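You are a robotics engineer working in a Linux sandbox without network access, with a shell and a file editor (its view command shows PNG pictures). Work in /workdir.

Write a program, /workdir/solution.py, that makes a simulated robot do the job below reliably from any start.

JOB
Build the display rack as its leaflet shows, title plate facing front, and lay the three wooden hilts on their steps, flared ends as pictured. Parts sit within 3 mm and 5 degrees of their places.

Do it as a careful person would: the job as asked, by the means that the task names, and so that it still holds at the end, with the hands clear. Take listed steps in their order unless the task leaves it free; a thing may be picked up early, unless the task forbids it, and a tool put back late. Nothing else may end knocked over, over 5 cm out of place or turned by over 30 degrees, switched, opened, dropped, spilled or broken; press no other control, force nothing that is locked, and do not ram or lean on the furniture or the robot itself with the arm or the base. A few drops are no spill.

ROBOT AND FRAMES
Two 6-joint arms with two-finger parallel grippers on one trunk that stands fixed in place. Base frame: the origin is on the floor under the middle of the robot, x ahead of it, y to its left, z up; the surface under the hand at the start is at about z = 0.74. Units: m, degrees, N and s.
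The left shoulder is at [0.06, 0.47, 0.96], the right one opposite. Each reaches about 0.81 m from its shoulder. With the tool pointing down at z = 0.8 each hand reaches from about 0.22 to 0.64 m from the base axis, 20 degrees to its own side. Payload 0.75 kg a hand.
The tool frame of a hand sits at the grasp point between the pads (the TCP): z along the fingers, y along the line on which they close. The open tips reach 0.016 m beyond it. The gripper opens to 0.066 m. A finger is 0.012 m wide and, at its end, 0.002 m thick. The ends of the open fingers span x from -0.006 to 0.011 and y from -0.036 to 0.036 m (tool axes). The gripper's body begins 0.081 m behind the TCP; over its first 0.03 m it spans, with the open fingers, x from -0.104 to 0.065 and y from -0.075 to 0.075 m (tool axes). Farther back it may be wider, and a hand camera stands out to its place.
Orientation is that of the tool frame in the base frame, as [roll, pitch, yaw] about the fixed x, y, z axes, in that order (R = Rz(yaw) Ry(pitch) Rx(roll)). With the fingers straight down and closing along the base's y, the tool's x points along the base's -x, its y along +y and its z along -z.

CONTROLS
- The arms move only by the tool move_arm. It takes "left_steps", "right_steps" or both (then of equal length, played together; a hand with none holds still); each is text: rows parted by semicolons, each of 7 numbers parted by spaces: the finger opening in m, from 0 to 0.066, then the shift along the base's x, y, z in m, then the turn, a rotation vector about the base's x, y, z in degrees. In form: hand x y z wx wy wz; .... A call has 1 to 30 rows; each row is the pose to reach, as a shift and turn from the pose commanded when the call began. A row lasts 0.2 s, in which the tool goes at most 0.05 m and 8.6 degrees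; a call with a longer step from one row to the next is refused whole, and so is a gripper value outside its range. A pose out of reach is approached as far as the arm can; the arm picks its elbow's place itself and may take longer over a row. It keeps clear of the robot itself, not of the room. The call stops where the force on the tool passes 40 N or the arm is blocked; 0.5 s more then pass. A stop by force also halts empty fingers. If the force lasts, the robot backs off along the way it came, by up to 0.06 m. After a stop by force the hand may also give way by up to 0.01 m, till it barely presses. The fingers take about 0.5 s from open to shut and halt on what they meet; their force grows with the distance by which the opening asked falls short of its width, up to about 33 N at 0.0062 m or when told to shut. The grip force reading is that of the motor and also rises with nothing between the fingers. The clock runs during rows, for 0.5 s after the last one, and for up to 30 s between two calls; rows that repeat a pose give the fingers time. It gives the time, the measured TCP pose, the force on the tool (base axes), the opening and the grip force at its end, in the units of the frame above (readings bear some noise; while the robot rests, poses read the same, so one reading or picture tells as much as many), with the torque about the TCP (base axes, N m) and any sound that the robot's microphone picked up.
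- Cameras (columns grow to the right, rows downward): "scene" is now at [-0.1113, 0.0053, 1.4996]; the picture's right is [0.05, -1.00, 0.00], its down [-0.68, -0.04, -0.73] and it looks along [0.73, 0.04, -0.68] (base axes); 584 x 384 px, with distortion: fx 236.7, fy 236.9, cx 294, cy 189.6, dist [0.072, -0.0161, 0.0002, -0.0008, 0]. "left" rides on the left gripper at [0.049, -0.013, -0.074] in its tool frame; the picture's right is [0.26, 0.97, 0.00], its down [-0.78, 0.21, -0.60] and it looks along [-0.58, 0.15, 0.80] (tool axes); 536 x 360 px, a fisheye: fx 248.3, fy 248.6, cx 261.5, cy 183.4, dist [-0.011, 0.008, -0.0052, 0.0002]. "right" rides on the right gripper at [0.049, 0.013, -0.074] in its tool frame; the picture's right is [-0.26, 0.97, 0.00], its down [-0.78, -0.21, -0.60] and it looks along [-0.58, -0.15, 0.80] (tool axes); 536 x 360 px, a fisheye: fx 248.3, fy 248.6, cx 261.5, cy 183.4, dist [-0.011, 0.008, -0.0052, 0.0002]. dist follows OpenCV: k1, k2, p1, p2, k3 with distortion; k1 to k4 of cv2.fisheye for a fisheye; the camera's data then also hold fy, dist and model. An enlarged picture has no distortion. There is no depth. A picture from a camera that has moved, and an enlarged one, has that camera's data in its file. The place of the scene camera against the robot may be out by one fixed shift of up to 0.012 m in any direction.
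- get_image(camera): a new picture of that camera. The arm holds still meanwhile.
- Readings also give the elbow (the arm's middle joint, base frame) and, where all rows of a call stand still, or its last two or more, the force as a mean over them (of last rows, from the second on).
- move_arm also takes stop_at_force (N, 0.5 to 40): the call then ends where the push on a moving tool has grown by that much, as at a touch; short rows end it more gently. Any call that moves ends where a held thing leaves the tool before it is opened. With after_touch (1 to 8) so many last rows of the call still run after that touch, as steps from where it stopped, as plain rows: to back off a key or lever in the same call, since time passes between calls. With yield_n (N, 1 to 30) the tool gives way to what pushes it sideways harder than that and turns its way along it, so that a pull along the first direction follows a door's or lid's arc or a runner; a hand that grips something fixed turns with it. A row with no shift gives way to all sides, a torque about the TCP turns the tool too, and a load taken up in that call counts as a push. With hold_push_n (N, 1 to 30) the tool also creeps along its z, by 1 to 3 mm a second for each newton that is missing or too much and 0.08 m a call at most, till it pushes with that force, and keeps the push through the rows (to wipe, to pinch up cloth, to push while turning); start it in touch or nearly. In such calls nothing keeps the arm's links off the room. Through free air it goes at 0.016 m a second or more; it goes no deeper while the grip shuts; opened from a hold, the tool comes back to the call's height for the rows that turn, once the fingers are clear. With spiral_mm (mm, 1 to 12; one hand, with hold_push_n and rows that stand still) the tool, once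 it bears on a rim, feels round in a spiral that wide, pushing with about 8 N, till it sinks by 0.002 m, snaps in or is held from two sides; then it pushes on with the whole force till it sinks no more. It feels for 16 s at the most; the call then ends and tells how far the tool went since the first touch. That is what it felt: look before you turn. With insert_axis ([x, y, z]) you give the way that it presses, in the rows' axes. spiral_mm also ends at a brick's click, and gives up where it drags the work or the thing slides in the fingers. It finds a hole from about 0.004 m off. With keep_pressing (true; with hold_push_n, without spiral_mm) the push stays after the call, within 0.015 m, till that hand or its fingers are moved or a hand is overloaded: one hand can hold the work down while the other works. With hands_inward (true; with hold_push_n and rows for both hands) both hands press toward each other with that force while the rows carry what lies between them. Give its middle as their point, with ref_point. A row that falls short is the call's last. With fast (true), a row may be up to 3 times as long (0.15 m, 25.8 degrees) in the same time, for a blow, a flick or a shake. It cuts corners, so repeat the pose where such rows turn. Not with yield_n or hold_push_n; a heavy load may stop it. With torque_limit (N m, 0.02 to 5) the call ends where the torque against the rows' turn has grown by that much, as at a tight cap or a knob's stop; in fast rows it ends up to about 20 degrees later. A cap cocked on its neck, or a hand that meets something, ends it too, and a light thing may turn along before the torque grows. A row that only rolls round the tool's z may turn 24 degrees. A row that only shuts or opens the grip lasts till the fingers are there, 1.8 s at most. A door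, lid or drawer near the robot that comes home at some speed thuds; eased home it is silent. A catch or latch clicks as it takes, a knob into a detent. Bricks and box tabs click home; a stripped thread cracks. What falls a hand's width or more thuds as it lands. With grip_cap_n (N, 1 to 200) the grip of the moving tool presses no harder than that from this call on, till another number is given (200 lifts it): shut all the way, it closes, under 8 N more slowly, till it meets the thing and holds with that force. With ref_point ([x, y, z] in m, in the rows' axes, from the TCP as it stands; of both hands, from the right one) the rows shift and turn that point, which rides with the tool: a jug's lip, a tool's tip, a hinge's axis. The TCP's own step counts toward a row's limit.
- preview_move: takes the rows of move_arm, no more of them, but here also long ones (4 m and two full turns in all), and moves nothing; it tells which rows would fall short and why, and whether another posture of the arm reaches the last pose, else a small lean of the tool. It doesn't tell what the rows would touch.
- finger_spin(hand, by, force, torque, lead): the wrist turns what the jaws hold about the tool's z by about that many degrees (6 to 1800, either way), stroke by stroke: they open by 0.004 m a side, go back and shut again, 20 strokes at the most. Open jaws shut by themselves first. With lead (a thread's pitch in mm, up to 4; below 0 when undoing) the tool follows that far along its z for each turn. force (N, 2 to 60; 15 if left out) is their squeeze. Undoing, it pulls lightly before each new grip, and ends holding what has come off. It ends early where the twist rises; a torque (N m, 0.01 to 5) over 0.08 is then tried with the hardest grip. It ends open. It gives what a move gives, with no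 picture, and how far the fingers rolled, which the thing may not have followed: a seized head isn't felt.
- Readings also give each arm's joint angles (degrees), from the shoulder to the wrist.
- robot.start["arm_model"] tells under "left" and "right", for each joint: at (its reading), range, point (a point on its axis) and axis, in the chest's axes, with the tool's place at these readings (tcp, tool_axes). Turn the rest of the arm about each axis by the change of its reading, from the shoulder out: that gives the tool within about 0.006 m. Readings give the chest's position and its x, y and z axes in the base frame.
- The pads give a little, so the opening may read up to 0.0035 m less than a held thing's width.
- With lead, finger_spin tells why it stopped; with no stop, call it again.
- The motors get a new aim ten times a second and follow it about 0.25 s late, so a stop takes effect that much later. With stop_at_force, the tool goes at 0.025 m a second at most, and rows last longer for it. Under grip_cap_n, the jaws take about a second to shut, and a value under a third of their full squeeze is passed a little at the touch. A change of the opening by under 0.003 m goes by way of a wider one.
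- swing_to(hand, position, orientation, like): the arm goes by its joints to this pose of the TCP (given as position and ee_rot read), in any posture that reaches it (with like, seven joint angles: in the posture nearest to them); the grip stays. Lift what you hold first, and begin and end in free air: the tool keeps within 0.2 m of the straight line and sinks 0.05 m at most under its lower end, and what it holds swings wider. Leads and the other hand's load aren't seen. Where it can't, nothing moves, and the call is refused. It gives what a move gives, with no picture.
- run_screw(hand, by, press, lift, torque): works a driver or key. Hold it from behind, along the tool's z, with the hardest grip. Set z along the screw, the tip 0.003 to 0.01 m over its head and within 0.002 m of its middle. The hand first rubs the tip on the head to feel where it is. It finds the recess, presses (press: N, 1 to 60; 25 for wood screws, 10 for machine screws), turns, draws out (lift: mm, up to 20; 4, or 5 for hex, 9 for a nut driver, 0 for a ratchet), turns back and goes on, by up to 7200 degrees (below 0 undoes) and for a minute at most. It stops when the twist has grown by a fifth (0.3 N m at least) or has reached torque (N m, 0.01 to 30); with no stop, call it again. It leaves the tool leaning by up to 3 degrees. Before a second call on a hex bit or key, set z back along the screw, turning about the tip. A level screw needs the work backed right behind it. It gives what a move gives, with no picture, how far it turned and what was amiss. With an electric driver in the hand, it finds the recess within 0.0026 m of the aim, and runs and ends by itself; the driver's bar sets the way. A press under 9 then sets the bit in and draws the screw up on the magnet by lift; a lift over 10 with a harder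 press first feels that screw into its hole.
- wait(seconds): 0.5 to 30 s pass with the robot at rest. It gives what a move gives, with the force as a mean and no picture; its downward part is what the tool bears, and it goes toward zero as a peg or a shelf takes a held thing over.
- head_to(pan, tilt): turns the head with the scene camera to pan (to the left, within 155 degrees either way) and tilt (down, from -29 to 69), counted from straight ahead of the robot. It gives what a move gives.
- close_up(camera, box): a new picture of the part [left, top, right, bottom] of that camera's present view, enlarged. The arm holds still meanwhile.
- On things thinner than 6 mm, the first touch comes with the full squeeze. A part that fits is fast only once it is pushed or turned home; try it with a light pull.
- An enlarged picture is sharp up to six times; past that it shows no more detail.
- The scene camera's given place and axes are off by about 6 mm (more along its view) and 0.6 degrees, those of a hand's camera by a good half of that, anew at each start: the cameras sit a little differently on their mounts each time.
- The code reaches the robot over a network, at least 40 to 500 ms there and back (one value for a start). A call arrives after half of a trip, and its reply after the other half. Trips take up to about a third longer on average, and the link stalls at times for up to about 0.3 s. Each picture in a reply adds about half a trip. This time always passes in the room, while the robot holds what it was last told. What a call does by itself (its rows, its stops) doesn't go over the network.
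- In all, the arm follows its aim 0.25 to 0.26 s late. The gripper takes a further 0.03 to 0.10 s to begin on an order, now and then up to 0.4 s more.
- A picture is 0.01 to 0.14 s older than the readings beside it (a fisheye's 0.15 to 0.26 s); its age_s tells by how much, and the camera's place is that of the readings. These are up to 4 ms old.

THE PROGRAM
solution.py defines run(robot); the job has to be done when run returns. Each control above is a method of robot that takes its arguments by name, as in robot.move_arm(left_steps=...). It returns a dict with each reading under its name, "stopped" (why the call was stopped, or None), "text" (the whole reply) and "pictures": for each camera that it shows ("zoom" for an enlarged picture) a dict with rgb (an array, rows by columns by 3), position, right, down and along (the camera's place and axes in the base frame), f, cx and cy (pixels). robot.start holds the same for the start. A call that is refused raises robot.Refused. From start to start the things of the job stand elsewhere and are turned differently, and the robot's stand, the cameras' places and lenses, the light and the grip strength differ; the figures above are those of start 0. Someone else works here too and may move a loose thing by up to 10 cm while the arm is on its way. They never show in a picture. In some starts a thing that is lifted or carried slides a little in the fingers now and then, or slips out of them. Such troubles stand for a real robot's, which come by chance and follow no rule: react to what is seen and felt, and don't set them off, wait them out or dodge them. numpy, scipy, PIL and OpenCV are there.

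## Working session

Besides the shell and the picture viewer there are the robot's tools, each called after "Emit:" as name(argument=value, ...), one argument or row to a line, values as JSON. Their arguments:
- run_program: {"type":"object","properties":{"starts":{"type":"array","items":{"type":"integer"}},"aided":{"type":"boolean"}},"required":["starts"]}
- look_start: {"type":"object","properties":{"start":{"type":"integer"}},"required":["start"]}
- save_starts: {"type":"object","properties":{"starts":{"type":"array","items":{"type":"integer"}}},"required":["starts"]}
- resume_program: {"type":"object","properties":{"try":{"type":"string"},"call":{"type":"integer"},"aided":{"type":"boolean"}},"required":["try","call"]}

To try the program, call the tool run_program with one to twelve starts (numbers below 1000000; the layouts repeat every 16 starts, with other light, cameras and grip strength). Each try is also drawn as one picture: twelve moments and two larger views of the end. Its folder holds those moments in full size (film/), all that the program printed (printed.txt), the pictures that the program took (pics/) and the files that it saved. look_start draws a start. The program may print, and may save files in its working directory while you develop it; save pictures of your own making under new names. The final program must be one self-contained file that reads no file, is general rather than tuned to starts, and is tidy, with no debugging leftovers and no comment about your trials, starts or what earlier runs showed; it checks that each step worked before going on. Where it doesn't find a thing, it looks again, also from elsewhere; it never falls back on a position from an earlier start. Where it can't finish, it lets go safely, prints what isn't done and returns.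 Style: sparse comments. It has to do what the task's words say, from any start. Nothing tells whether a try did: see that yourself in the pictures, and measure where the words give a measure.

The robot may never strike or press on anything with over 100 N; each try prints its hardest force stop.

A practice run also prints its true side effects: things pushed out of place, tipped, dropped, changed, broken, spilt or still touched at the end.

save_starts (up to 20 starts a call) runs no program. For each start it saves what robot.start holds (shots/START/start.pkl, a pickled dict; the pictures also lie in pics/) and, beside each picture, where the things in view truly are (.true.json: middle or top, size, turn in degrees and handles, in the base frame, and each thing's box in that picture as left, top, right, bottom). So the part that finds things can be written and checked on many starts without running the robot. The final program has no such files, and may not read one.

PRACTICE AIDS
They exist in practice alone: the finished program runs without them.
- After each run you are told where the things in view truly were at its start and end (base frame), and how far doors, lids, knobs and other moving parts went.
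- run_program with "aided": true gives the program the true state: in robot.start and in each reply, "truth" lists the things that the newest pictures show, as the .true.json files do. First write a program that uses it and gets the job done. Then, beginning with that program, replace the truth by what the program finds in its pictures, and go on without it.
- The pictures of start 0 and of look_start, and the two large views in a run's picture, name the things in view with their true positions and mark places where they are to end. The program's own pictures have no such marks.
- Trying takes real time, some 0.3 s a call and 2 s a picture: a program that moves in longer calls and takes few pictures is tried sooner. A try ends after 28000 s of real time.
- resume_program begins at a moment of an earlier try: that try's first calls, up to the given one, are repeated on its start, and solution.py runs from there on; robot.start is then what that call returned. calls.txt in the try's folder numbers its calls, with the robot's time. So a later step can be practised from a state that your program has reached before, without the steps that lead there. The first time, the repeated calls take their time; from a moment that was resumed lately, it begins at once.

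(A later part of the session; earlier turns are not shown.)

```bash
cd /workdir; cat src/h_plan.py
```

```text
# ---------------------------------------------------------------- the leaflet's steps

class Goal:
    """A seat on a host. The nose, a point of the part, goes in first and so many mm deep."""

    way, firm, leaves = -EZ, True, True
    probes, give, skew, catch, lead_in, play = ([0.2, -2, -4.5],), 2.8, 1.5, 1.5 * MM, 15, spread(0.3, 0.25)

    def __init__(self, name, kind, host, seat, depth, nose=(0, 0, 0)):
        self.name, self.kind, self.host, self.seat = name, kind, host, seat
        self.depth, self.nose, self.part = depth, np.array(nose) * MM, None

    @property
    def world(self):
        return self.host.part.world @ self.seat

    @property
    def hosts(self):
        return [self.host.part]

    @property
    def focus(self):
        return apply(self.before(0), self.nose)

    def stage(self, parts):
        return self

    def book(self, part):
        self.part, part.placed, part.play = part, True, self.play
        part.attach(self.host.part)

    def before(self, mm, aside=0.0):
        """The part's pose with its nose that far short of the hole."""
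        return shifted(self.world, aside - self.way * (self.depth + mm) * MM)

    def error(self, T):
        """How far the nose is short of its seat and how far aside, in mm."""
        d = (apply(T, self.nose) - apply(self.world, self.nose)) / MM
        return -d @ self.way, d - self.way * (d @ self.way)

    def name_sides(self, part):
        """Of the poses that look the same, gives the part the one nearest to the seat."""
        part.T = part.T @ min(self.kind.turns, key=lambda S: gap(part.world @ S, self.world)[1])

    def engaged(self, part):
        T = min((part.world @ S for S in self.kind.turns), key=lambda T: gap(T, self.world)[1])
        short, aside = self.error(T)
        return -40 < short < self.depth - 3 and np.linalg.norm(aside) < 3 and gap(T, self.world)[1] < 12

    def met(self, part):
        centre = apply(self.world, self.kind.centre)
        return np.linalg.norm(part.centre - centre) < 2 * MM and between(part.world[:3, 2], self.world[:3, 2]) < 3.5


class Window(Goal):
    """The rail on the line through both windows: first balanced in the right one, then centred."""

    firm, give, catch, play = False, 1.9, 1.8 * MM, spread([1.5, 0.3, 0.3], 0.25)
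    probes = [0.2, -2, -4], [-6.5], [-9], [-12]

    def __init__(self, kind, base, uprights, first=None):
        self.uprights, self.first, self.leaves = uprights, first, first is None
        self.tolerance, self.lead_in, self.dip = (0.4, 10, 0) if first else (2, 15, 2)
        self.y, face = (0, SLOT_Y - 9.5) if first else (-68, -SLOT_Y - 9.5)
        super().__init__("rail", kind, base, at(0, self.y, 0, 90), self.y + 116 - face, (116, 0, 0))

    @property
    def windows(self):
        return [apply(host.world, np.array([WINDOW_X, 0, WINDOW_Z]) * MM) for host in self.hosts]

    @property
    def way(self):
        """The push rocks the upright forward, so a level rail would bind in it sooner than a dipped one."""
        a, b = self.windows
        return rot(EX, -self.dip) @ unit(b - a)

    @property
    def world(self):
        a, b = self.windows
        middle = (a + b) / 2 if self.first else a + self.way * SLOT_Y * MM
        return pose(middle, align(EY, self.way)) @ self.seat

    @property
    def hosts(self):
        return [u.part for u in self.uprights]

    def before(self, mm, aside=0.0):
        if self.leaves:
            return super().before(mm, aside)
        T, pivot = super().before(mm), self.windows[0]
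        reach = apply(T, self.nose) - pivot
        return pose(pivot, align(reach, reach + aside)) @ pose(-pivot) @ T

    def stage(self, parts):
        return self if self.engaged(parts[0]) and parts[0].centre[1] > -0.085 else self.first

    def engaged(self, part):
        ends = apply(part.world, np.outer(SIDES, self.nose))
        a, b = ends[np.argsort(ends[:, 1])]
        window = self.windows[0]
        return a[1] < window[1] < b[1] + 6 * MM and np.linalg.norm(np.cross(window - a, unit(b - a))) < 5 * MM

    def met(self, part):
        return self.first and self.engaged(part) and np.linalg.norm((part.centre - self.world[:3, 3]) * [0.4, 1, 0.4]) < 0.9 * MM


def leaflet(kinds, plinth):
    upright, rail, peg, saddle, plate, *hilts = kinds
    names = {-1: "right", 1: "left"}
    base = Goal("plinth", None, None, None, 0)
    base.part = plinth
    uprights = [Goal(names[j] + " upright", upright, base, at(SLOT_X, j * SLOT_Y, PLINTH_TOP), 15, (0, 0, -15)) for j in SIDES]
    for goal in uprights:
        goal.play = spread(0.3, [1.2, 0.2, 0.2])
    tie = Window(rail, base, uprights, Window(rail, base, uprights))
    pegs = [Goal(names[j] + " peg", peg, tie, at(j * RAIL_HOLE, 0, 6.8 - 20.2), 20.2) for j in SIDES]
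    saddles = [Goal("%s saddle of step %d" % (names[j], k + 1), saddle, host, at(STEPS[k][0], 0, STEPS[k][1]), 10.3, (0, 0, -10.3))
               for j, host in zip(SIDES, uprights) for k in (2, 1, 0)]
    title = Goal("title plate", plate, base, at(PLATE_X, 0, PLINTH_TOP - PLATE_DEPTH), PLATE_DEPTH)
    laid = [Goal(kind.name, kind, base, at(SLOT_X + x, 0, PLINTH_TOP + z + HILT_REST) @ pose(R=rot(EX, 90)), 9)
            for kind, (x, z) in zip(hilts, STEPS)]
    return uprights + [tie] + pegs + saddles + [title] + laid


# ---------------------------------------------------------------- choosing arms and grasps

HANDOVER, NEVER = 2.5, np.inf
BACK_OFF = 45.0


def tight(obstacles, placed):
    room = obstacles.clearance(placed, 10 * MM, -0.6 * MM) / MM
    return (3 / (room + 1)) ** 2 if room > -0.6 else NEVER


def strain(arm, T):
    """The cost of a posture: a stretched arm and a straight wrist are hard to steer."""
    q = arm.solve(T, margin=0.02)
    if q is None:
        return NEVER
    limits = np.minimum(q - arm.chain.low, arm.chain.high - q)
    return (0.5 / max(q[2] - 0.2, 0.05)) ** 2 + (0.3 / max(q[4], 0.05)) ** 2 + 3 * np.exp(-limits.min() / 0.08)


def cheapest(options, exact, bound=NEVER, most=40):
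    """Of pairs of a lower bound and an item, the one whose exact cost is least."""
    best = (bound, None)
    for low, item in sorted(options, key=lambda o: o[0])[:most]:
        if low >= best[0]:
            break
        cost, result = exact(low, item, best[0])
        if cost < best[0]:
            best = (cost, result)
    return best if best[1] is not None else (NEVER, None)


class Planner:
    """Finds the way of a part to one goal: a first grasp, then as many hand-overs as it takes."""

    def __init__(self, bench, arms, goal):
        self.bench, self.arms, self.goal, self.kind = bench, arms, goal, goal.kind
        self.scene = self.obstacles([p for p in bench.loose(goal.kind) if p.parent is not None or goal.engaged(p)])
        self.known = {}

    def obstacles(self, without):
        things = self.bench.things + [self.bench.room]
        return Obstacles(solids_of((t.world, t.shape) for t in things if t not in without))

    def remembered(self, key, work):
            self.known[key] = work()

    def crowding(self, arm, obstacles, T, grasp):
        q = arm.solve(T, margin=0.02)
        cost = tight(obstacles, arm.hand(T, grasp.opening - 4) + arm.limbs(q))
        return cost + (0.3 * tight(obstacles, arm.hand(backed(T, 20), grasp.opening)) if cost < NEVER else 0)

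    def placing(self, arm, grasp, turns=None):
        """The cost of setting the part in with this grasp, and which of its like turns to use."""
        goal, seat, high = self.goal, self.goal.world, self.goal.before(16)
        options = []
        for S in turns or self.kind.turns:
            T = seat @ S @ grasp.T
            eye = T @ arm.mount
            sight = apply(inv(eye), apply(seat, goal.nose))
            cost = strain(arm, T) if (np.abs(sight[:2]) < sight[2] * np.array([1.1, 0.65])).all() else NEVER
            if cost < NEVER:
                cost = max(cost, strain(arm, high @ S @ grasp.T)) + 0.1 * strain(arm, backed(T, 30))
                cost += 1.5 * (1 - abs(eye[:3, :3] @ unit(sight) @ goal.way)) ** 2 + (np.linalg.norm(sight) / 0.16) ** 2
                options.append((grasp.cost + cost + 3 * max(eye[2, 2] + 0.3, 0), S))

        def exact(low, S, _):
            cost = self.crowding(arm, self.scene, seat @ S @ grasp.T, grasp)
            if cost < NEVER:
                cost = max(cost, tight(self.scene, arm.hand(high @ S @ grasp.T, grasp.width)))
            return low + cost, S

        return cheapest([o for o in options if o[0] < NEVER], exact, most=12)

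    def onward(self, arm, grasp, passes, bound=NEVER):
        """The cost from here on, and either the turn for the goal or the hand-over that comes next."""
        direct = self.remembered((arm, grasp), lambda: self.placing(arm, grasp))
        if passes == 0 or min(direct[0], bound) < HANDOVER + 1:
            return direct
        taker, mine = self.arms[-arm.side], grasp.T
        options = []
        for other in self.kind.grasps:
            rest = self.onward(taker, other, 0)[0] if passes == 1 else HANDOVER + 1 + other.cost
            for S in self.kind.turns[::1 + len(self.kind.turns) // 12] if rest < NEVER else ():
                T = S @ other.T
                apart = np.linalg.norm(apply(T, TIP * MM) - apply(mine, TIP * MM))
                spread_ = between(T[:3, 2], mine[:3, 2])
                if apart > 9 * MM and (spread_ > 55 or apart > 0.1):
                    options.append((HANDOVER + rest + ((spread_ - 105) / 90) ** 2, (other, S, rest)))
        giver = Obstacles(solids_of(arm.hand(mine, grasp.width + 6) + arm.hand(backed(mine, 15), grasp.opening)[:2]))

        def exact(low, item, best):
            other, S, rest = item
            turned = other.turned(S)
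            cost = low + tight(giver, taker.hand(turned.T, other.opening - 4))
            if cost < best and passes > 1:
                cost += self.remembered((taker, other, 1), lambda: self.onward(taker, other, 1))[0] - rest
            if cost >= best:
                return NEVER, None
            more, X = self.meeting(arm, grasp, taker, turned)
            return cost + more, (X, turned)

        handed = cheapest(options, exact, min(direct[0], bound), most=250 if passes == 1 else 60)
        return min(direct, handed, key=lambda plan: plan[0])

    def meeting(self, giver, grasp, taker, other):
        """Where in the air the part can change hands."""
        a, b = grasp.T, other.T
        across = unit(apply(a, [0, 0, -0.2]) - apply(b, [0, 0, -0.2])) * giver.side
        middle = (a[:3, 3] + b[:3, 3]) / 2
        front = apply(giver.base, [0.37, 0, 0])
        place = np.array([min(front[0], -0.02), front[1], 0.13 + self.kind.radius * 0.6])
        options = []
        for roll, yaw in itertools.product(range(0, 360, 20), (-25, 0, 25)):
            R = rot(EZ, yaw) @ rot(EY, roll) @ align(across, EY)
            X = pose(place - R @ middle, R)
            eyes = (X @ a @ giver.mount)[2, 2], (X @ b @ taker.mount)[2, 2]
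            if max(eyes) < 0.3:
                cost = strain(giver, X @ a)
                cost += strain(taker, X @ b) if cost < NEVER else 0
                if cost < NEVER and max(strain(giver, backed(X @ a, BACK_OFF)), strain(taker, backed(X @ b, BACK_OFF))) < NEVER:
                    options.append((0.5 * cost + sum(max(e + 0.5, 0) for e in eyes), X))

        def exact(low, X, _):
            bodies = [arm.hand(X @ T, 40) + arm.limbs(arm.solve(X @ T, margin=0.02)) for arm, T in ((giver, a), (taker, b))]
            clear = self.scene.clearance(bodies[0] + bodies[1] + [(X, self.kind.shape)], 25 * MM, 20 * MM) > 20 * MM
            clear = clear and Obstacles(solids_of(bodies[0][2:])).clearance(bodies[1][3:], 25 * MM, 20 * MM) > 20 * MM
            return (low if clear else NEVER), X

        return cheapest(options, exact, most=8)

    def fetch(self, parts):
        """The arm, the part and the grasp to begin with."""
        options = []
        for part in parts:
            engaged, around = self.goal.engaged(part), self.obstacles([part])
            if engaged:
                self.goal.name_sides(part)
            awkward = 3.0 * (len(parts) > 1 and part.world[2, 2] < 0.9) + 20 * engaged
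            for arm, grasp in itertools.product(self.arms.values(), self.kind.grasps):
                picks = []
                for S in self.kind.turns:
                    T = part.world @ S @ grasp.T
                    cost = strain(arm, T) if T[2, 2] < 0.1 else NEVER
                    if cost < NEVER:
                        cost += 0.2 * strain(arm, backed(T, BACK_OFF)) + 3 * max((T @ arm.mount)[2, 2] + 0.3, 0)
                        cost += 0.2 * strain(arm, self.goal.world @ S @ grasp.T if engaged else shifted(T, 0.04 * EZ))
                        picks.append((0.6 * cost + 3 * sum(gap(T, M)[1] < 25 for M in part.misses), S))

                def exact(low, S, _):
                    return low + self.crowding(arm, around, part.world @ S @ grasp.T, grasp), S

                for cost, S in [cheapest([p], exact) for p in picks] if engaged else [cheapest(picks, exact, most=8)]:
                    if cost < NEVER:
                        options.append((cost - awkward, arm, part, grasp, S, engaged))

        best = (NEVER, None)
        for passes in range(3):
            def total(low, option, bound):
                cost, arm, part, grasp, S, engaged = option
                rest = self.placing(arm, grasp, [S]) if engaged else self.onward(arm, grasp, passes, bound - cost)
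                return cost + rest[0], option

            bounded = [(o[0] + (HANDOVER + 1 + 0.5 * o[3].cost / max(passes, 1)) * passes, o) for o in options]
            best = min(best, cheapest(bounded, total, best[0], most=(2000, 25, 6)[passes]), key=lambda plan: plan[0])
        if not options:
            raise Trouble("no hand gets at the %s" % self.kind.name)
        _, arm, part, grasp, S, _ = best[1] or min(options, key=lambda o: o[0] + o[3].cost)
        return arm, part, grasp.turned(S)
```

```bash
cd /workdir; cat src/e_arm.py src/d_parts.py
```

```text
# ---------------------------------------------------------------- one arm, calibrated by what its camera sees

FRICTION = np.radians([0.29, 0.28, 0.44, 0.12, 0.08, 0.22])
LOAD_FRICTION = np.radians([0, 0.073, 0, 0, 0, 0])
SAG = np.radians([0, 0.17, 0.2, 1.5, 0.8, 0])
WANDER, EMPTY = spread(0.6, 0.12), 0.9
DOWN = np.diag([-1.0, 1, -1])
FOREARM_SHAPE = Shape().block((-45, 45), (-35, 35), (-20, 310))
UPPER_ARM_SHAPE = Shape().block((-35, 85), (-40, 40), (0, 330))


class Trouble(Exception):
    pass


class Arm:
    """Poses are in the kit's frame. The error state holds base, joint, local and mount offsets."""

    def __init__(self, robot, side):
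        self.robot, self.side, self.name = robot, side, "left" if side > 0 else "right"
        start = robot.start
        self.chain = Chain(start["arm_model"][self.name], start["chest position"])
        self.base, self.mount = np.eye(4), nominal_mount(side)
        self.told = [offset(self.mount, inv(read_pose(start, self.name)) @ camera_pose(start["pictures"][self.name]))]
        self.mount_quality = 0.4
        self.error = np.zeros(24)
        self.doubt = np.diag(np.r_[spread(9, 0.7), np.radians(np.full(6, 1.6)), WANDER, spread(0.5, 0.3)] ** 2)
        self.camera = Frame()
        self.tool = Frame(inv(self.mount), self.camera, PALM_SHAPES[side])
        self.fingers = [Frame(None, self.tool, FINGER_SHAPES[s], grow=0.8 * MM) for s in SIDES]
        self.held, self.q, self.opening = None, None, WIDEST
        self.bias, self.way = np.zeros(6), np.zeros(6)
        self.rest = self.solve(pose([0.2, 0.62 * side, 1.08], DOWN))
        self.read(start)
        self.calibrate(View(start["pictures"][self.name], self.camera))
        self.anchor()

    # -- model

    def calibrate(self, view):
        """Finds the camera's place on the hand from the empty fingers."""
        fingers = [Frame(f.T, self.tool, f.shape) for f in self.fingers]
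        self.tool.T = inv(nominal_mount(self.side))
        self.tool.expect(carried(spread(3, 0.4), self.tool.T))
        quality = Fit([view], fingers, fingers, [self.tool]).search().refine().quality()[0]
        if quality > self.mount_quality:
            self.mount, self.mount_quality = inv(self.tool.T), quality
        self.tool.T = inv(nudge(self.mount, self.error[18:]))
        self.place(self.q)

    def camera_at(self, q, error=None):
        e = self.error if error is None else error
        pivot = pose(self.chain.shoulder)
        base = self.base @ nudge(pivot, e[:6]) @ inv(pivot)
        return nudge(nudge(base @ self.chain.fk(q + e[6:12]), e[12:18]) @ self.mount, e[18:])

    def tool_at(self, q):
        return self.camera_at(q) @ self.tool.T

    def tool_for(self, X):
        """The tool's pose that puts the held part at X."""
        return X @ inv(self.held.T) @ self.tool.T

    def solve(self, T, margin=0.05):
        """Joint readings that put the tool there, with the wrist well off its singular posture."""
        e, pivot = self.error, pose(self.chain.shoulder)
        base = self.base @ nudge(pivot, e[:6]) @ inv(pivot)
        for q in self.chain.solutions(inv(base) @ T @ inv(nudge(np.eye(4), e[12:18])), margin):
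            if q[4] > 0.1 + 2 * margin and q[2] > 0.3 + 2 * margin:
                return q - e[6:12]
        return None

    def sensitivity(self):
        T = self.camera_at(self.q)
        return np.array([offset(T, self.camera_at(self.q, self.error + d)) for d in np.eye(24) * 1e-5]).T / 1e-5

    def place(self, q):
        if self.q is not None:
            keep = np.ones(24)
            keep[12:18] = np.exp(-np.linalg.norm(q - self.q) / 0.5)
            self.error, self.doubt = self.error * keep, self.doubt * np.outer(keep, keep)
            self.doubt[12:18, 12:18] += np.diag((1 - keep[12:18] ** 2) * WANDER ** 2)
        self.q, self.camera.T = q, self.camera_at(q)

    def predict(self):
        self.J = self.sensitivity()
        self.expected = self.J @ self.doubt @ self.J.T + np.diag(spread(0.15, 0.04) ** 2)
        return self.camera.expect(self.expected, self.camera_at(self.q))

    def learn(self):
        gain = self.doubt @ self.J.T @ np.linalg.inv(self.expected)
        self.error = self.error + gain @ offset(self.camera.mean, self.camera.T)
        self.doubt = self.doubt - gain @ (self.expected - self.camera.cov) @ gain.T
        self.tool.T = inv(nudge(self.mount, self.error[18:]))

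    def hand(self, T, opening):
        return fingers_at(T, opening) + [(T, self.tool.shape)]

    def limbs(self, q):
        upper = self.base[:3, :3] @ rz(self.chain.way * q[0]) @ ry(q[1])
        shoulder = apply(self.base, self.chain.shoulder)
        return [(pose(shoulder + upper @ UPPER_ARM, upper @ ry(q[2])), FOREARM_SHAPE),
                (pose(shoulder, upper), UPPER_ARM_SHAPE)]

    def body(self, q, opening=None):
        T = self.tool_at(q)
        load = [(T @ inv(self.tool.world) @ self.held.world, self.held.shape)] if self.held else []
        return self.hand(T, self.width if opening is None else opening) + load + self.limbs(q)

    # -- controls

    def read(self, reply):
        self.width = reply[self.name + "_grip_width"] / MM
        for s, finger in zip(SIDES, self.fingers):
            finger.T = at(0, s * self.width / 2, 0)
        self.place(self.chain.from_reading(reply[self.name + "_joint angles"], read_pose(reply, self.name)))

    def picture(self):
        """A new view. Its camera data also tell where the joints have come to rest."""
        picture = self.robot.get_image(camera=self.name)["pictures"][self.name]
        read, nominal = self.chain.fk(self.q), nominal_mount(self.side)
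        self.told.append(offset(nominal, inv(read) @ camera_pose(picture)))
        T = camera_pose(picture) @ inv(nudge(nominal, np.median(self.told, axis=0)))
        self.place(self.q + np.linalg.lstsq(self.chain.jacobian(self.q), offset(read, T), rcond=1e-3)[0])
        return View(picture, self.camera)

    def anchor(self):
        """Makes the commanded pose a known one, where the arm is."""
        self.way = np.zeros(6)
        self.aim = self.q + self.lead(self.q, self.way)
        T = self.chain.fk(self.aim)
        self.read(self.robot.swing_to(hand=self.name, position=T[:3, 3].tolist(),
                                      orientation=Rotation.from_matrix(T[:3, :3]).as_euler("xyz", degrees=True).tolist(),
                                      like=np.degrees(np.insert(self.aim, 2, 0)).tolist()))

    def send(self, aims, opening=None, **options):
        """Plays commanded joint angles as rows."""
        self.opening = self.opening if opening is None else opening
        for k in range(0, len(aims), 30):
            start, rows = self.chain.fk(self.aim), []
            for self.aim in aims[k:k + 30]:
                T = self.chain.fk(self.aim)
                row = np.r_[self.opening * MM, T[:3, 3] - start[:3, 3], np.degrees(logr(T[:3, :3] @ start[:3, :3].T))]
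                rows.append(" ".join("%.6f" % v for v in row))
            reply = self.robot.move_arm(**{self.name + "_steps": ";".join(rows)}, **options)
            self.read(reply)
            if reply["stopped"]:
                self.anchor()
                raise Trouble("the %s arm was stopped: %s" % (self.name, reply["stopped"]))
            if self.held and self.width < EMPTY:
                raise Trouble("the %s slipped out" % self.held.name)

    def play(self, q):
        """The middle and the half width of the band in which a command leaves the joints standing."""
        T, axes, points = self.chain.links(q)
        weights = [(2, 7.8, blend(pose(points[1]), pose(points[2]), 0.75)[:3, 3]),
                   (3, 7.2, 0.38 * points[2] + 0.62 * points[3]), (6, 7.4, points[3] + 0.095 * T[:3, 2])]
        load = sum(w * (np.arange(6) < n) * np.cross(axes, p - points)[:, 2] for n, w, p in weights)
        return self.bias + SAG * load, FRICTION + LOAD_FRICTION * np.abs(load)

    def lead(self, q, way):
        """How far the command must lie from joints that last went that way."""
        middle, band = self.play(q)
        return middle + way * band

    def take_stock(self, since, learn=0.0):
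        """Notes where in their play the joints stand."""
        middle, band = self.play(self.q)
        pull = self.aim - self.q - middle
        driven = np.trunc(self.way) * (self.q - since) > np.radians(0.1)
        self.bias += learn * driven * (pull - self.way * band)
        self.way = np.where(driven, self.way, np.clip(pull / band, -1, 1))

    def follow(self, path, speed=1.0, rest=0, touching=False, **options):
        """Goes through joint readings, leading each joint by its friction and sag."""
        path = np.vstack([self.q, path])
        fine = np.vstack([np.linspace(a, b, 2 + int(np.abs(b - a).max() / 0.03))[1:] for a, b in zip(path, path[1:])])
        fine = np.vstack([self.q, fine])
        poses = [self.chain.fk(q) for q in fine]
        cost = [max(d / 0.036, a / 6.5) + 1e-6 for d, a in map(gap, poses, poses[1:])]
        cost = np.r_[0, np.cumsum(cost)] / speed
        s = np.linspace(0, 1, 2 + int(1.25 * cost[-1]))[1:]
        s = cost[-1] * (s - 0.4 * np.sin(2 * np.pi * s) / (2 * np.pi))
        farthest, since, aims = self.q, self.q, []
        for q in np.array([np.interp(s, cost, column) for column in fine.T]).T:
            farthest = np.where(np.trunc(self.way) * (q - farthest) > 0, q, farthest)
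            turns = np.abs(q - farthest) > np.radians(0.04)
            self.way = np.where(turns, np.sign(q - farthest), self.way)
            since, farthest = np.where(turns, farthest, since), np.where(turns, q, farthest)
            aims.append(q + self.lead(q, self.way))
        self.send(self.shorten(aims) + aims[-1:] * rest, **options)
        self.take_stock(since, 0 if touching else 0.3)

    def shorten(self, aims):
        rows = [self.aim]
        for aim in aims:
            d, a = gap(self.chain.fk(rows[-1]), self.chain.fk(aim))
            rows.extend(np.linspace(rows[-1], aim, 2 + int(max(d / 0.046, a / 8)))[1:])
        return rows[1:]

    def line(self, T, start=None, margin=0.0):
        """Joint readings along a straight way of the tool, or None."""
        A = self.tool_at(self.q) if start is None else start
        d, a = gap(A, T)
        path = [self.solve(blend(A, T, s), margin=margin) for s in np.linspace(0, 1, 2 + int(max(d / 0.012, a / 5)))[1:]]
        if any(q is None for q in path) or np.abs(np.diff(path, axis=0)).max(initial=0) > 0.7:
            return None
        return path

    def glide(self, T, speed=0.4, **options):
        path = self.line(T)
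        if path is None or np.abs(path[0] - self.q).max() > 0.7:
            raise Trouble("the %s arm can't get there in a straight line" % self.name)
        self.follow(path, speed, **options)

    def motion(self, q, point):
        """How a point that rides with the tool shifts and turns by the joints."""
        T, axes, points = self.chain.links(q + self.error[6:12])
        R = self.base[:3, :3]
        local = apply(inv(self.tool_at(q)), point)
        return np.vstack([R @ np.cross(axes, apply(T, local) - points).T, R @ axes.T])

    def inch(self, point, targets, way):
        """Takes a point that rides with the tool through places nearby and returns where it is due.

        The command only shifts, since any turn of it makes the tool waver, and the joints' play is allowed for.
        """
        rng, aims, T = np.random.default_rng(0), [], self.chain.fk(self.aim)
        motion, band = self.motion(self.q, point)[:3], self.play(self.q)[1]
        rates = np.linalg.inv(self.chain.jacobian(self.aim))[:, :3] @ T[:3, :3].T
        for target in targets:
            plain = best = (target - point) @ self.base[:3, :3]
            for width in (1.5, 0.6, 0.2, 0.05):
                shifts = np.vstack([best, rng.normal(best, width * MM, (300, 3))])
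                pull = self.way * band + shifts @ rates.T
                due = point + (pull - np.clip(pull, -band, band)) @ motion.T
                miss = (due - target) @ (np.eye(3) - 0.7 * np.outer(way, way))
                k = np.argmin((miss ** 2).sum(1) + 0.01 * ((shifts - plain) ** 2).sum(1))
                best = shifts[k]
            T, point, self.way = shifted(T, best), due[k], np.clip(pull[k] / band, -1, 1)
            aims.append(min(self.chain.solutions(T, -0.05), key=lambda q: np.abs(q - self.aim).sum()))
        since = self.q
        self.send(aims)
        self.take_stock(since)
        return point

    def stir(self, moves):
        """Goes through small moves of the tool, on top of whatever push the command holds."""
        T, start, last, aims = self.tool_at(self.q), self.q, self.q, []
        base = self.aim - self.lead(self.q, self.way)
        for q in (self.solve(move @ T, margin=0.0) for move in moves):
            if q is not None:
                self.way = np.where(np.abs(q - last) > np.radians(0.02), np.sign(q - last), self.way)
                aims, last = aims + [base + q - start + self.lead(q, self.way)] * 2, q
        self.send(aims)

    def grip(self, opening):
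        self.send([self.aim] * 2, opening)

    def relax(self):
        """Takes the push off what the tool bears on."""
        self.way = np.zeros(6)
        self.send(self.shorten([self.q + self.lead(self.q, self.way)]))

    def route(self, goal, obstacles, opening=None, margin=22 * MM):
        """Waypoints to the goal that keep clear: straight out of tight places, and over the top if need be."""
        def clearance(q):
            return obstacles.clearance(self.body(q, opening), 80 * MM, -6 * MM)

        def free(a, b):
            sweep, s = max(np.abs(b - a) @ [0.7, 0.7, 0.5, 0.25, 0.25, 0.12], 1e-6), 0.0
            while s < 1:
                room = clearance(a + s * (b - a))
                if room < need:
                    return False
                s += (room - need + 15 * MM) / sweep
            return True

        def exits(q):
            T, near = self.tool_at(q), clearance(q)
            inward = unit((apply(self.base, self.chain.shoulder) - T[:3, 3]) * [1, 1, 0])
            found = [([q], near)]
            for length, way in itertools.product((0.04, 0.09, 0.16, 0.24), (EZ, -T[:3, 2], unit(EZ + inward))):
                path = self.line(shifted(T, length * way), T)
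                if path is not None and np.abs(path[-1] - q).max() < 1.2:
                    rooms = [clearance(p) for p in path[::2] + path[-1:]]
                    if min(rooms) > min(near, margin) - 2.5 * MM:
                        found.append(([q] + path, rooms[-1]))
            return found

        starts, ends = exits(self.q), exits(goal)
        rng = np.random.default_rng(0)
        for need in (margin, margin / 2, margin / 5):
            pairs = [(a, b) for (a, room_a), (b, room_b) in itertools.product(starts, ends) if min(room_a, room_b) > need]
            for a, b in sorted(pairs, key=lambda p: len(p[0]) + len(p[1]))[:40]:
                if free(a[-1], b[-1]):
                    return a[1:] + b[::-1]
            for _ in range(60 if pairs else 0):
                a, b = pairs[rng.integers(len(pairs))]
                via = (a[-1] + b[-1]) / 2 + rng.normal([0, -0.5, 0, 0, 0, 0], 0.35)
                via = np.clip(via, np.maximum(self.chain.low + 0.1, [-9, -9, 0.5, -9, 0.3, -9]), self.chain.high - 0.1)
                if clearance(via) > need and free(a[-1], via) and free(via, b[-1]):
                    return a[1:] + [via] + b[::-1]
        raise Trouble("the %s arm finds no clear way" % self.name)


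# ---------------------------------------------------------------- the kit, in mm from the middle of the plinth's place

TABLE, PLINTH_TOP = -12.0, 19.0
SLOT_X, SLOT_Y, PLATE_X = 12.5, 70.0, -82.5
STEPS = [(-50.0, 30.0), (0.0, 60.0), (50.0, 90.0)]
WINDOW_X, WINDOW_Z, RAIL_HOLE = 47.0, 46.0, 91.0
HILT_REST, PLATE_DEPTH = 25.0, 8.0
SIDES = (-1, 1)


def mat_shape():
    s = Shape().box((-177.3, 342), (-439.5, 419.4), (TABLE, 0), 0.5, weight=0.3)
    for i, j in itertools.product(SIDES, SIDES):
        for x, y in ((106, 120), (67.5, 158.5)):
            s.turned([(0, 7.5), (11, 7.5), (11, 0)], i * x, j * y, creases=(1,))

    def holder(x, y, length, width, height):
        return s.box((x - length / 2, x + length / 2), (y - width / 2, y + width / 2), (0, height), 0.6)

    for x, y in itertools.product((-137.5, -65.5), (210, 275, 340)):
        holder(x, y, 36.5, 25.5, 12).slot(x, y, 12, 21, 10)
    for x in (12.5, 92.5):
        holder(x, 355, 24.7, 24.7, 20.6).bore(x, 355, 20.6, 4.5)
    for y in (215, 285):
        holder(57.5, y, 97.4, 29.2, 15.3)
    for y in (-245, -365):
        holder(112.5, y, 28, 8, 10)
    for x, y, i in itertools.product((-122.5, -47.5, 27.5), (-250, -370), SIDES):
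        s.block((x + i * 11, x + i * 21), (y - 5, y + 5), (0, 13))
    return holder(-152.5, 0, 14.3, 91, 7.5)


def room_shape():
    s = Shape().block((-400, 900), (-1000, 1000), (-200, TABLE))
    s.block((-400, 900), (505, 1000), (TABLE, 70))
    return s.solid([(x, y, z) for x, z in ((148, 0), (250, 330), (330, 0)) for y in (-222, 163)])


def plinth_shape():
    s = Shape(1).box((-97.3, 97.3), (-150, 150), (0, PLINTH_TOP), 1.0)
    for j in SIDES:
        s.slot(SLOT_X, j * SLOT_Y, PLINTH_TOP, 80.6, 12.6)
    return s.slot(PLATE_X, 0, PLINTH_TOP, 4.0, 81.2)


def tenon(s, half, width, depth):
    s.slab([(-half, -depth), (half, -depth), (half, 0), (-half, 0)], width, 0.4, skip=(2,))
    return s.block((-half, half), (-width, width), (-depth, 1))


def upright_shape():
    s = Shape().slab([(-75, 0), (75, 0), (75, 89.8), (25, 89.8), (25, 59.9), (-25, 59.9), (-25, 30), (-75, 30)], 9.5, 0.5)
    for x, z in STEPS:
        s.block((x - 25, 75), (-9.5, 9.5), (0, z)).slot(x, 0, z, 20.5, 9.4)
    for j in SIDES:
        s.rim([[WINDOW_X + i * 12.4, j * 9.5, WINDOW_Z + k * 7.3] for i, k in ((-1, -1), (1, -1), (1, 1), (-1, 1))], j * EY)
    return tenon(s, 40, 6, 15)


def saddle_shape():
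    outline = [(-21, 0), (21, 0), (21, 20.2), (16.4, 20.2), (0, 3.9), (-16.4, 20.2), (-21, 20.2)]
    s = Shape(1).slab(outline, 8, 0.5)
    for i in SIDES:
        s.solid([(i * x, y, z) for x, z in outline[1:5] + [(0, 0)] for y in (-8, 8)])
    return tenon(s, 10, 4.5, 10.3)


def peg_shape():
    p = [(0, 0), (0, 3.6), (20.2, 3.6), (20.2, 10.4), (24.7, 10.4), (29.5, 5.65), (43.4, 5.65), (49, 7.4),
         (58.4, 7.4), (60, 6.5), (60, 0)]
    return Shape(1).turned(p, creases=(4,), body=[p[:3], p[3:6], p[5:7], p[6:]])


def rail_shape():
    s = Shape().faceted([(i * (114 + d), j * (12 - d), k * (6.8 - d))
                         for i, j, k, d in itertools.product(SIDES, SIDES, SIDES, (0, 2))], 0.5)
    for i, up in itertools.product(SIDES, SIDES):
        s.bore(i * RAIL_HOLE, 0, up * 6.8, 4.05, up)
    return s


def plate_shape():
    return Shape().box((-1.45, 1.45), (-40, 40), (0, 30), 0.2, foot=1)


def hilt_shape():
    knob = [(-105, 0), (-105, 7.5), (-99, 14), (-95, 14), (-92, 13), (-88, 15), (-46, 15), (-42, 15), (-41, 15)]
    flare = [(33, 15), (34, 15), (38, 15), (83, 15), (86, 10), (92, 10), (97, 19), (105, 19), (105, 0)]
    s = Shape().turned(knob, creases=(6, 7)).turned(flare, creases=(1, 2), body=[flare[:5], flare[4:6], flare[5:]])
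    return s.turned([(-41, 16.5), (33, 16.5)], outline=False)


# ---------------------------------------------------------------- the gripper, in mm in the tool's axes

WIDEST, TIP = 66.0, np.array([3.0, 0, 16.0])


def finger_shape(side):
    def face(x, z, back=0.0):
        return np.array([x, side * (0.1012 * (16 - z) - 0.22 + back), z])

    inner, s = unit([0, -side, -0.1]), Shape(1)
    a, b, c = face(7.9, 16), face(-1.8, 16), face(1.9, -1.55)
    s.edge(b, face(-25.5, -50.4), inner, unit([-1, 0, 0.28])).edge(a, b, inner, EZ)
    s.edge(face(7.9, 16, 2), [14.4, side * 15.5, -15.4], unit([1, 0, 0.2]), unit([0, side, 0.45]))
    s.edge(c, face(-17, -54.4), inner, unit([1, 0, -0.3]), -1, 0.6, 1)
    s.edge(c, face(6.8, -26), inner, unit([-1, 0, -0.2]), -1, 0.6)
    blade = ((7.9, 16, 2), (-1.8, 16, 2), (18, -34, 20), (-20, -34, 20))
    root = ((18, -34, 20), (-20, -34, 20), (27, -45, 19), (-28, -48, 19), (27, -58, 18), (-28, -58, 18),
            (18, -72, 17), (-21, -72, 17))
    for piece in (blade, root):
        s.solid([face(x, z, k * back) for x, z, back in piece for k in (0, 1)])
    return s


def palm_shape(side):
    s = Shape().block((-26, 26), (-75, 75), (-102, -70)).block((-42, 30), (-25, 25), (-175, -80))
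    s.solid([(x, y - side * 13, z) for x, z in ((26, -76), (49, -71), (63, -84), (49, -97), (26, -92)) for y in (-12, 12)])
    return s.solid([(x, y, z) for x, z in ((-41, -110), (-74, -106), (-111, -92), (-121, -117), (-84, -139), (-41, -136))
                    for y in (-25, 25)])


def nominal_mount(side):
    return camera_pose(dict(position=[0.0485, -0.013 * side, -0.0742], right=[0.26 * side, 0.966, 0],
                            down=[-0.775, 0.207 * side, -0.6], along=[-0.58, 0.153 * side, 0.8]))


FINGER_SHAPES = {side: finger_shape(side) for side in SIDES}
PALM_SHAPES = {side: palm_shape(side) for side in SIDES}


def fingers_at(T, opening):
    return [(T @ at(0, s * opening / 2, 0), FINGER_SHAPES[s]) for s in SIDES]
```

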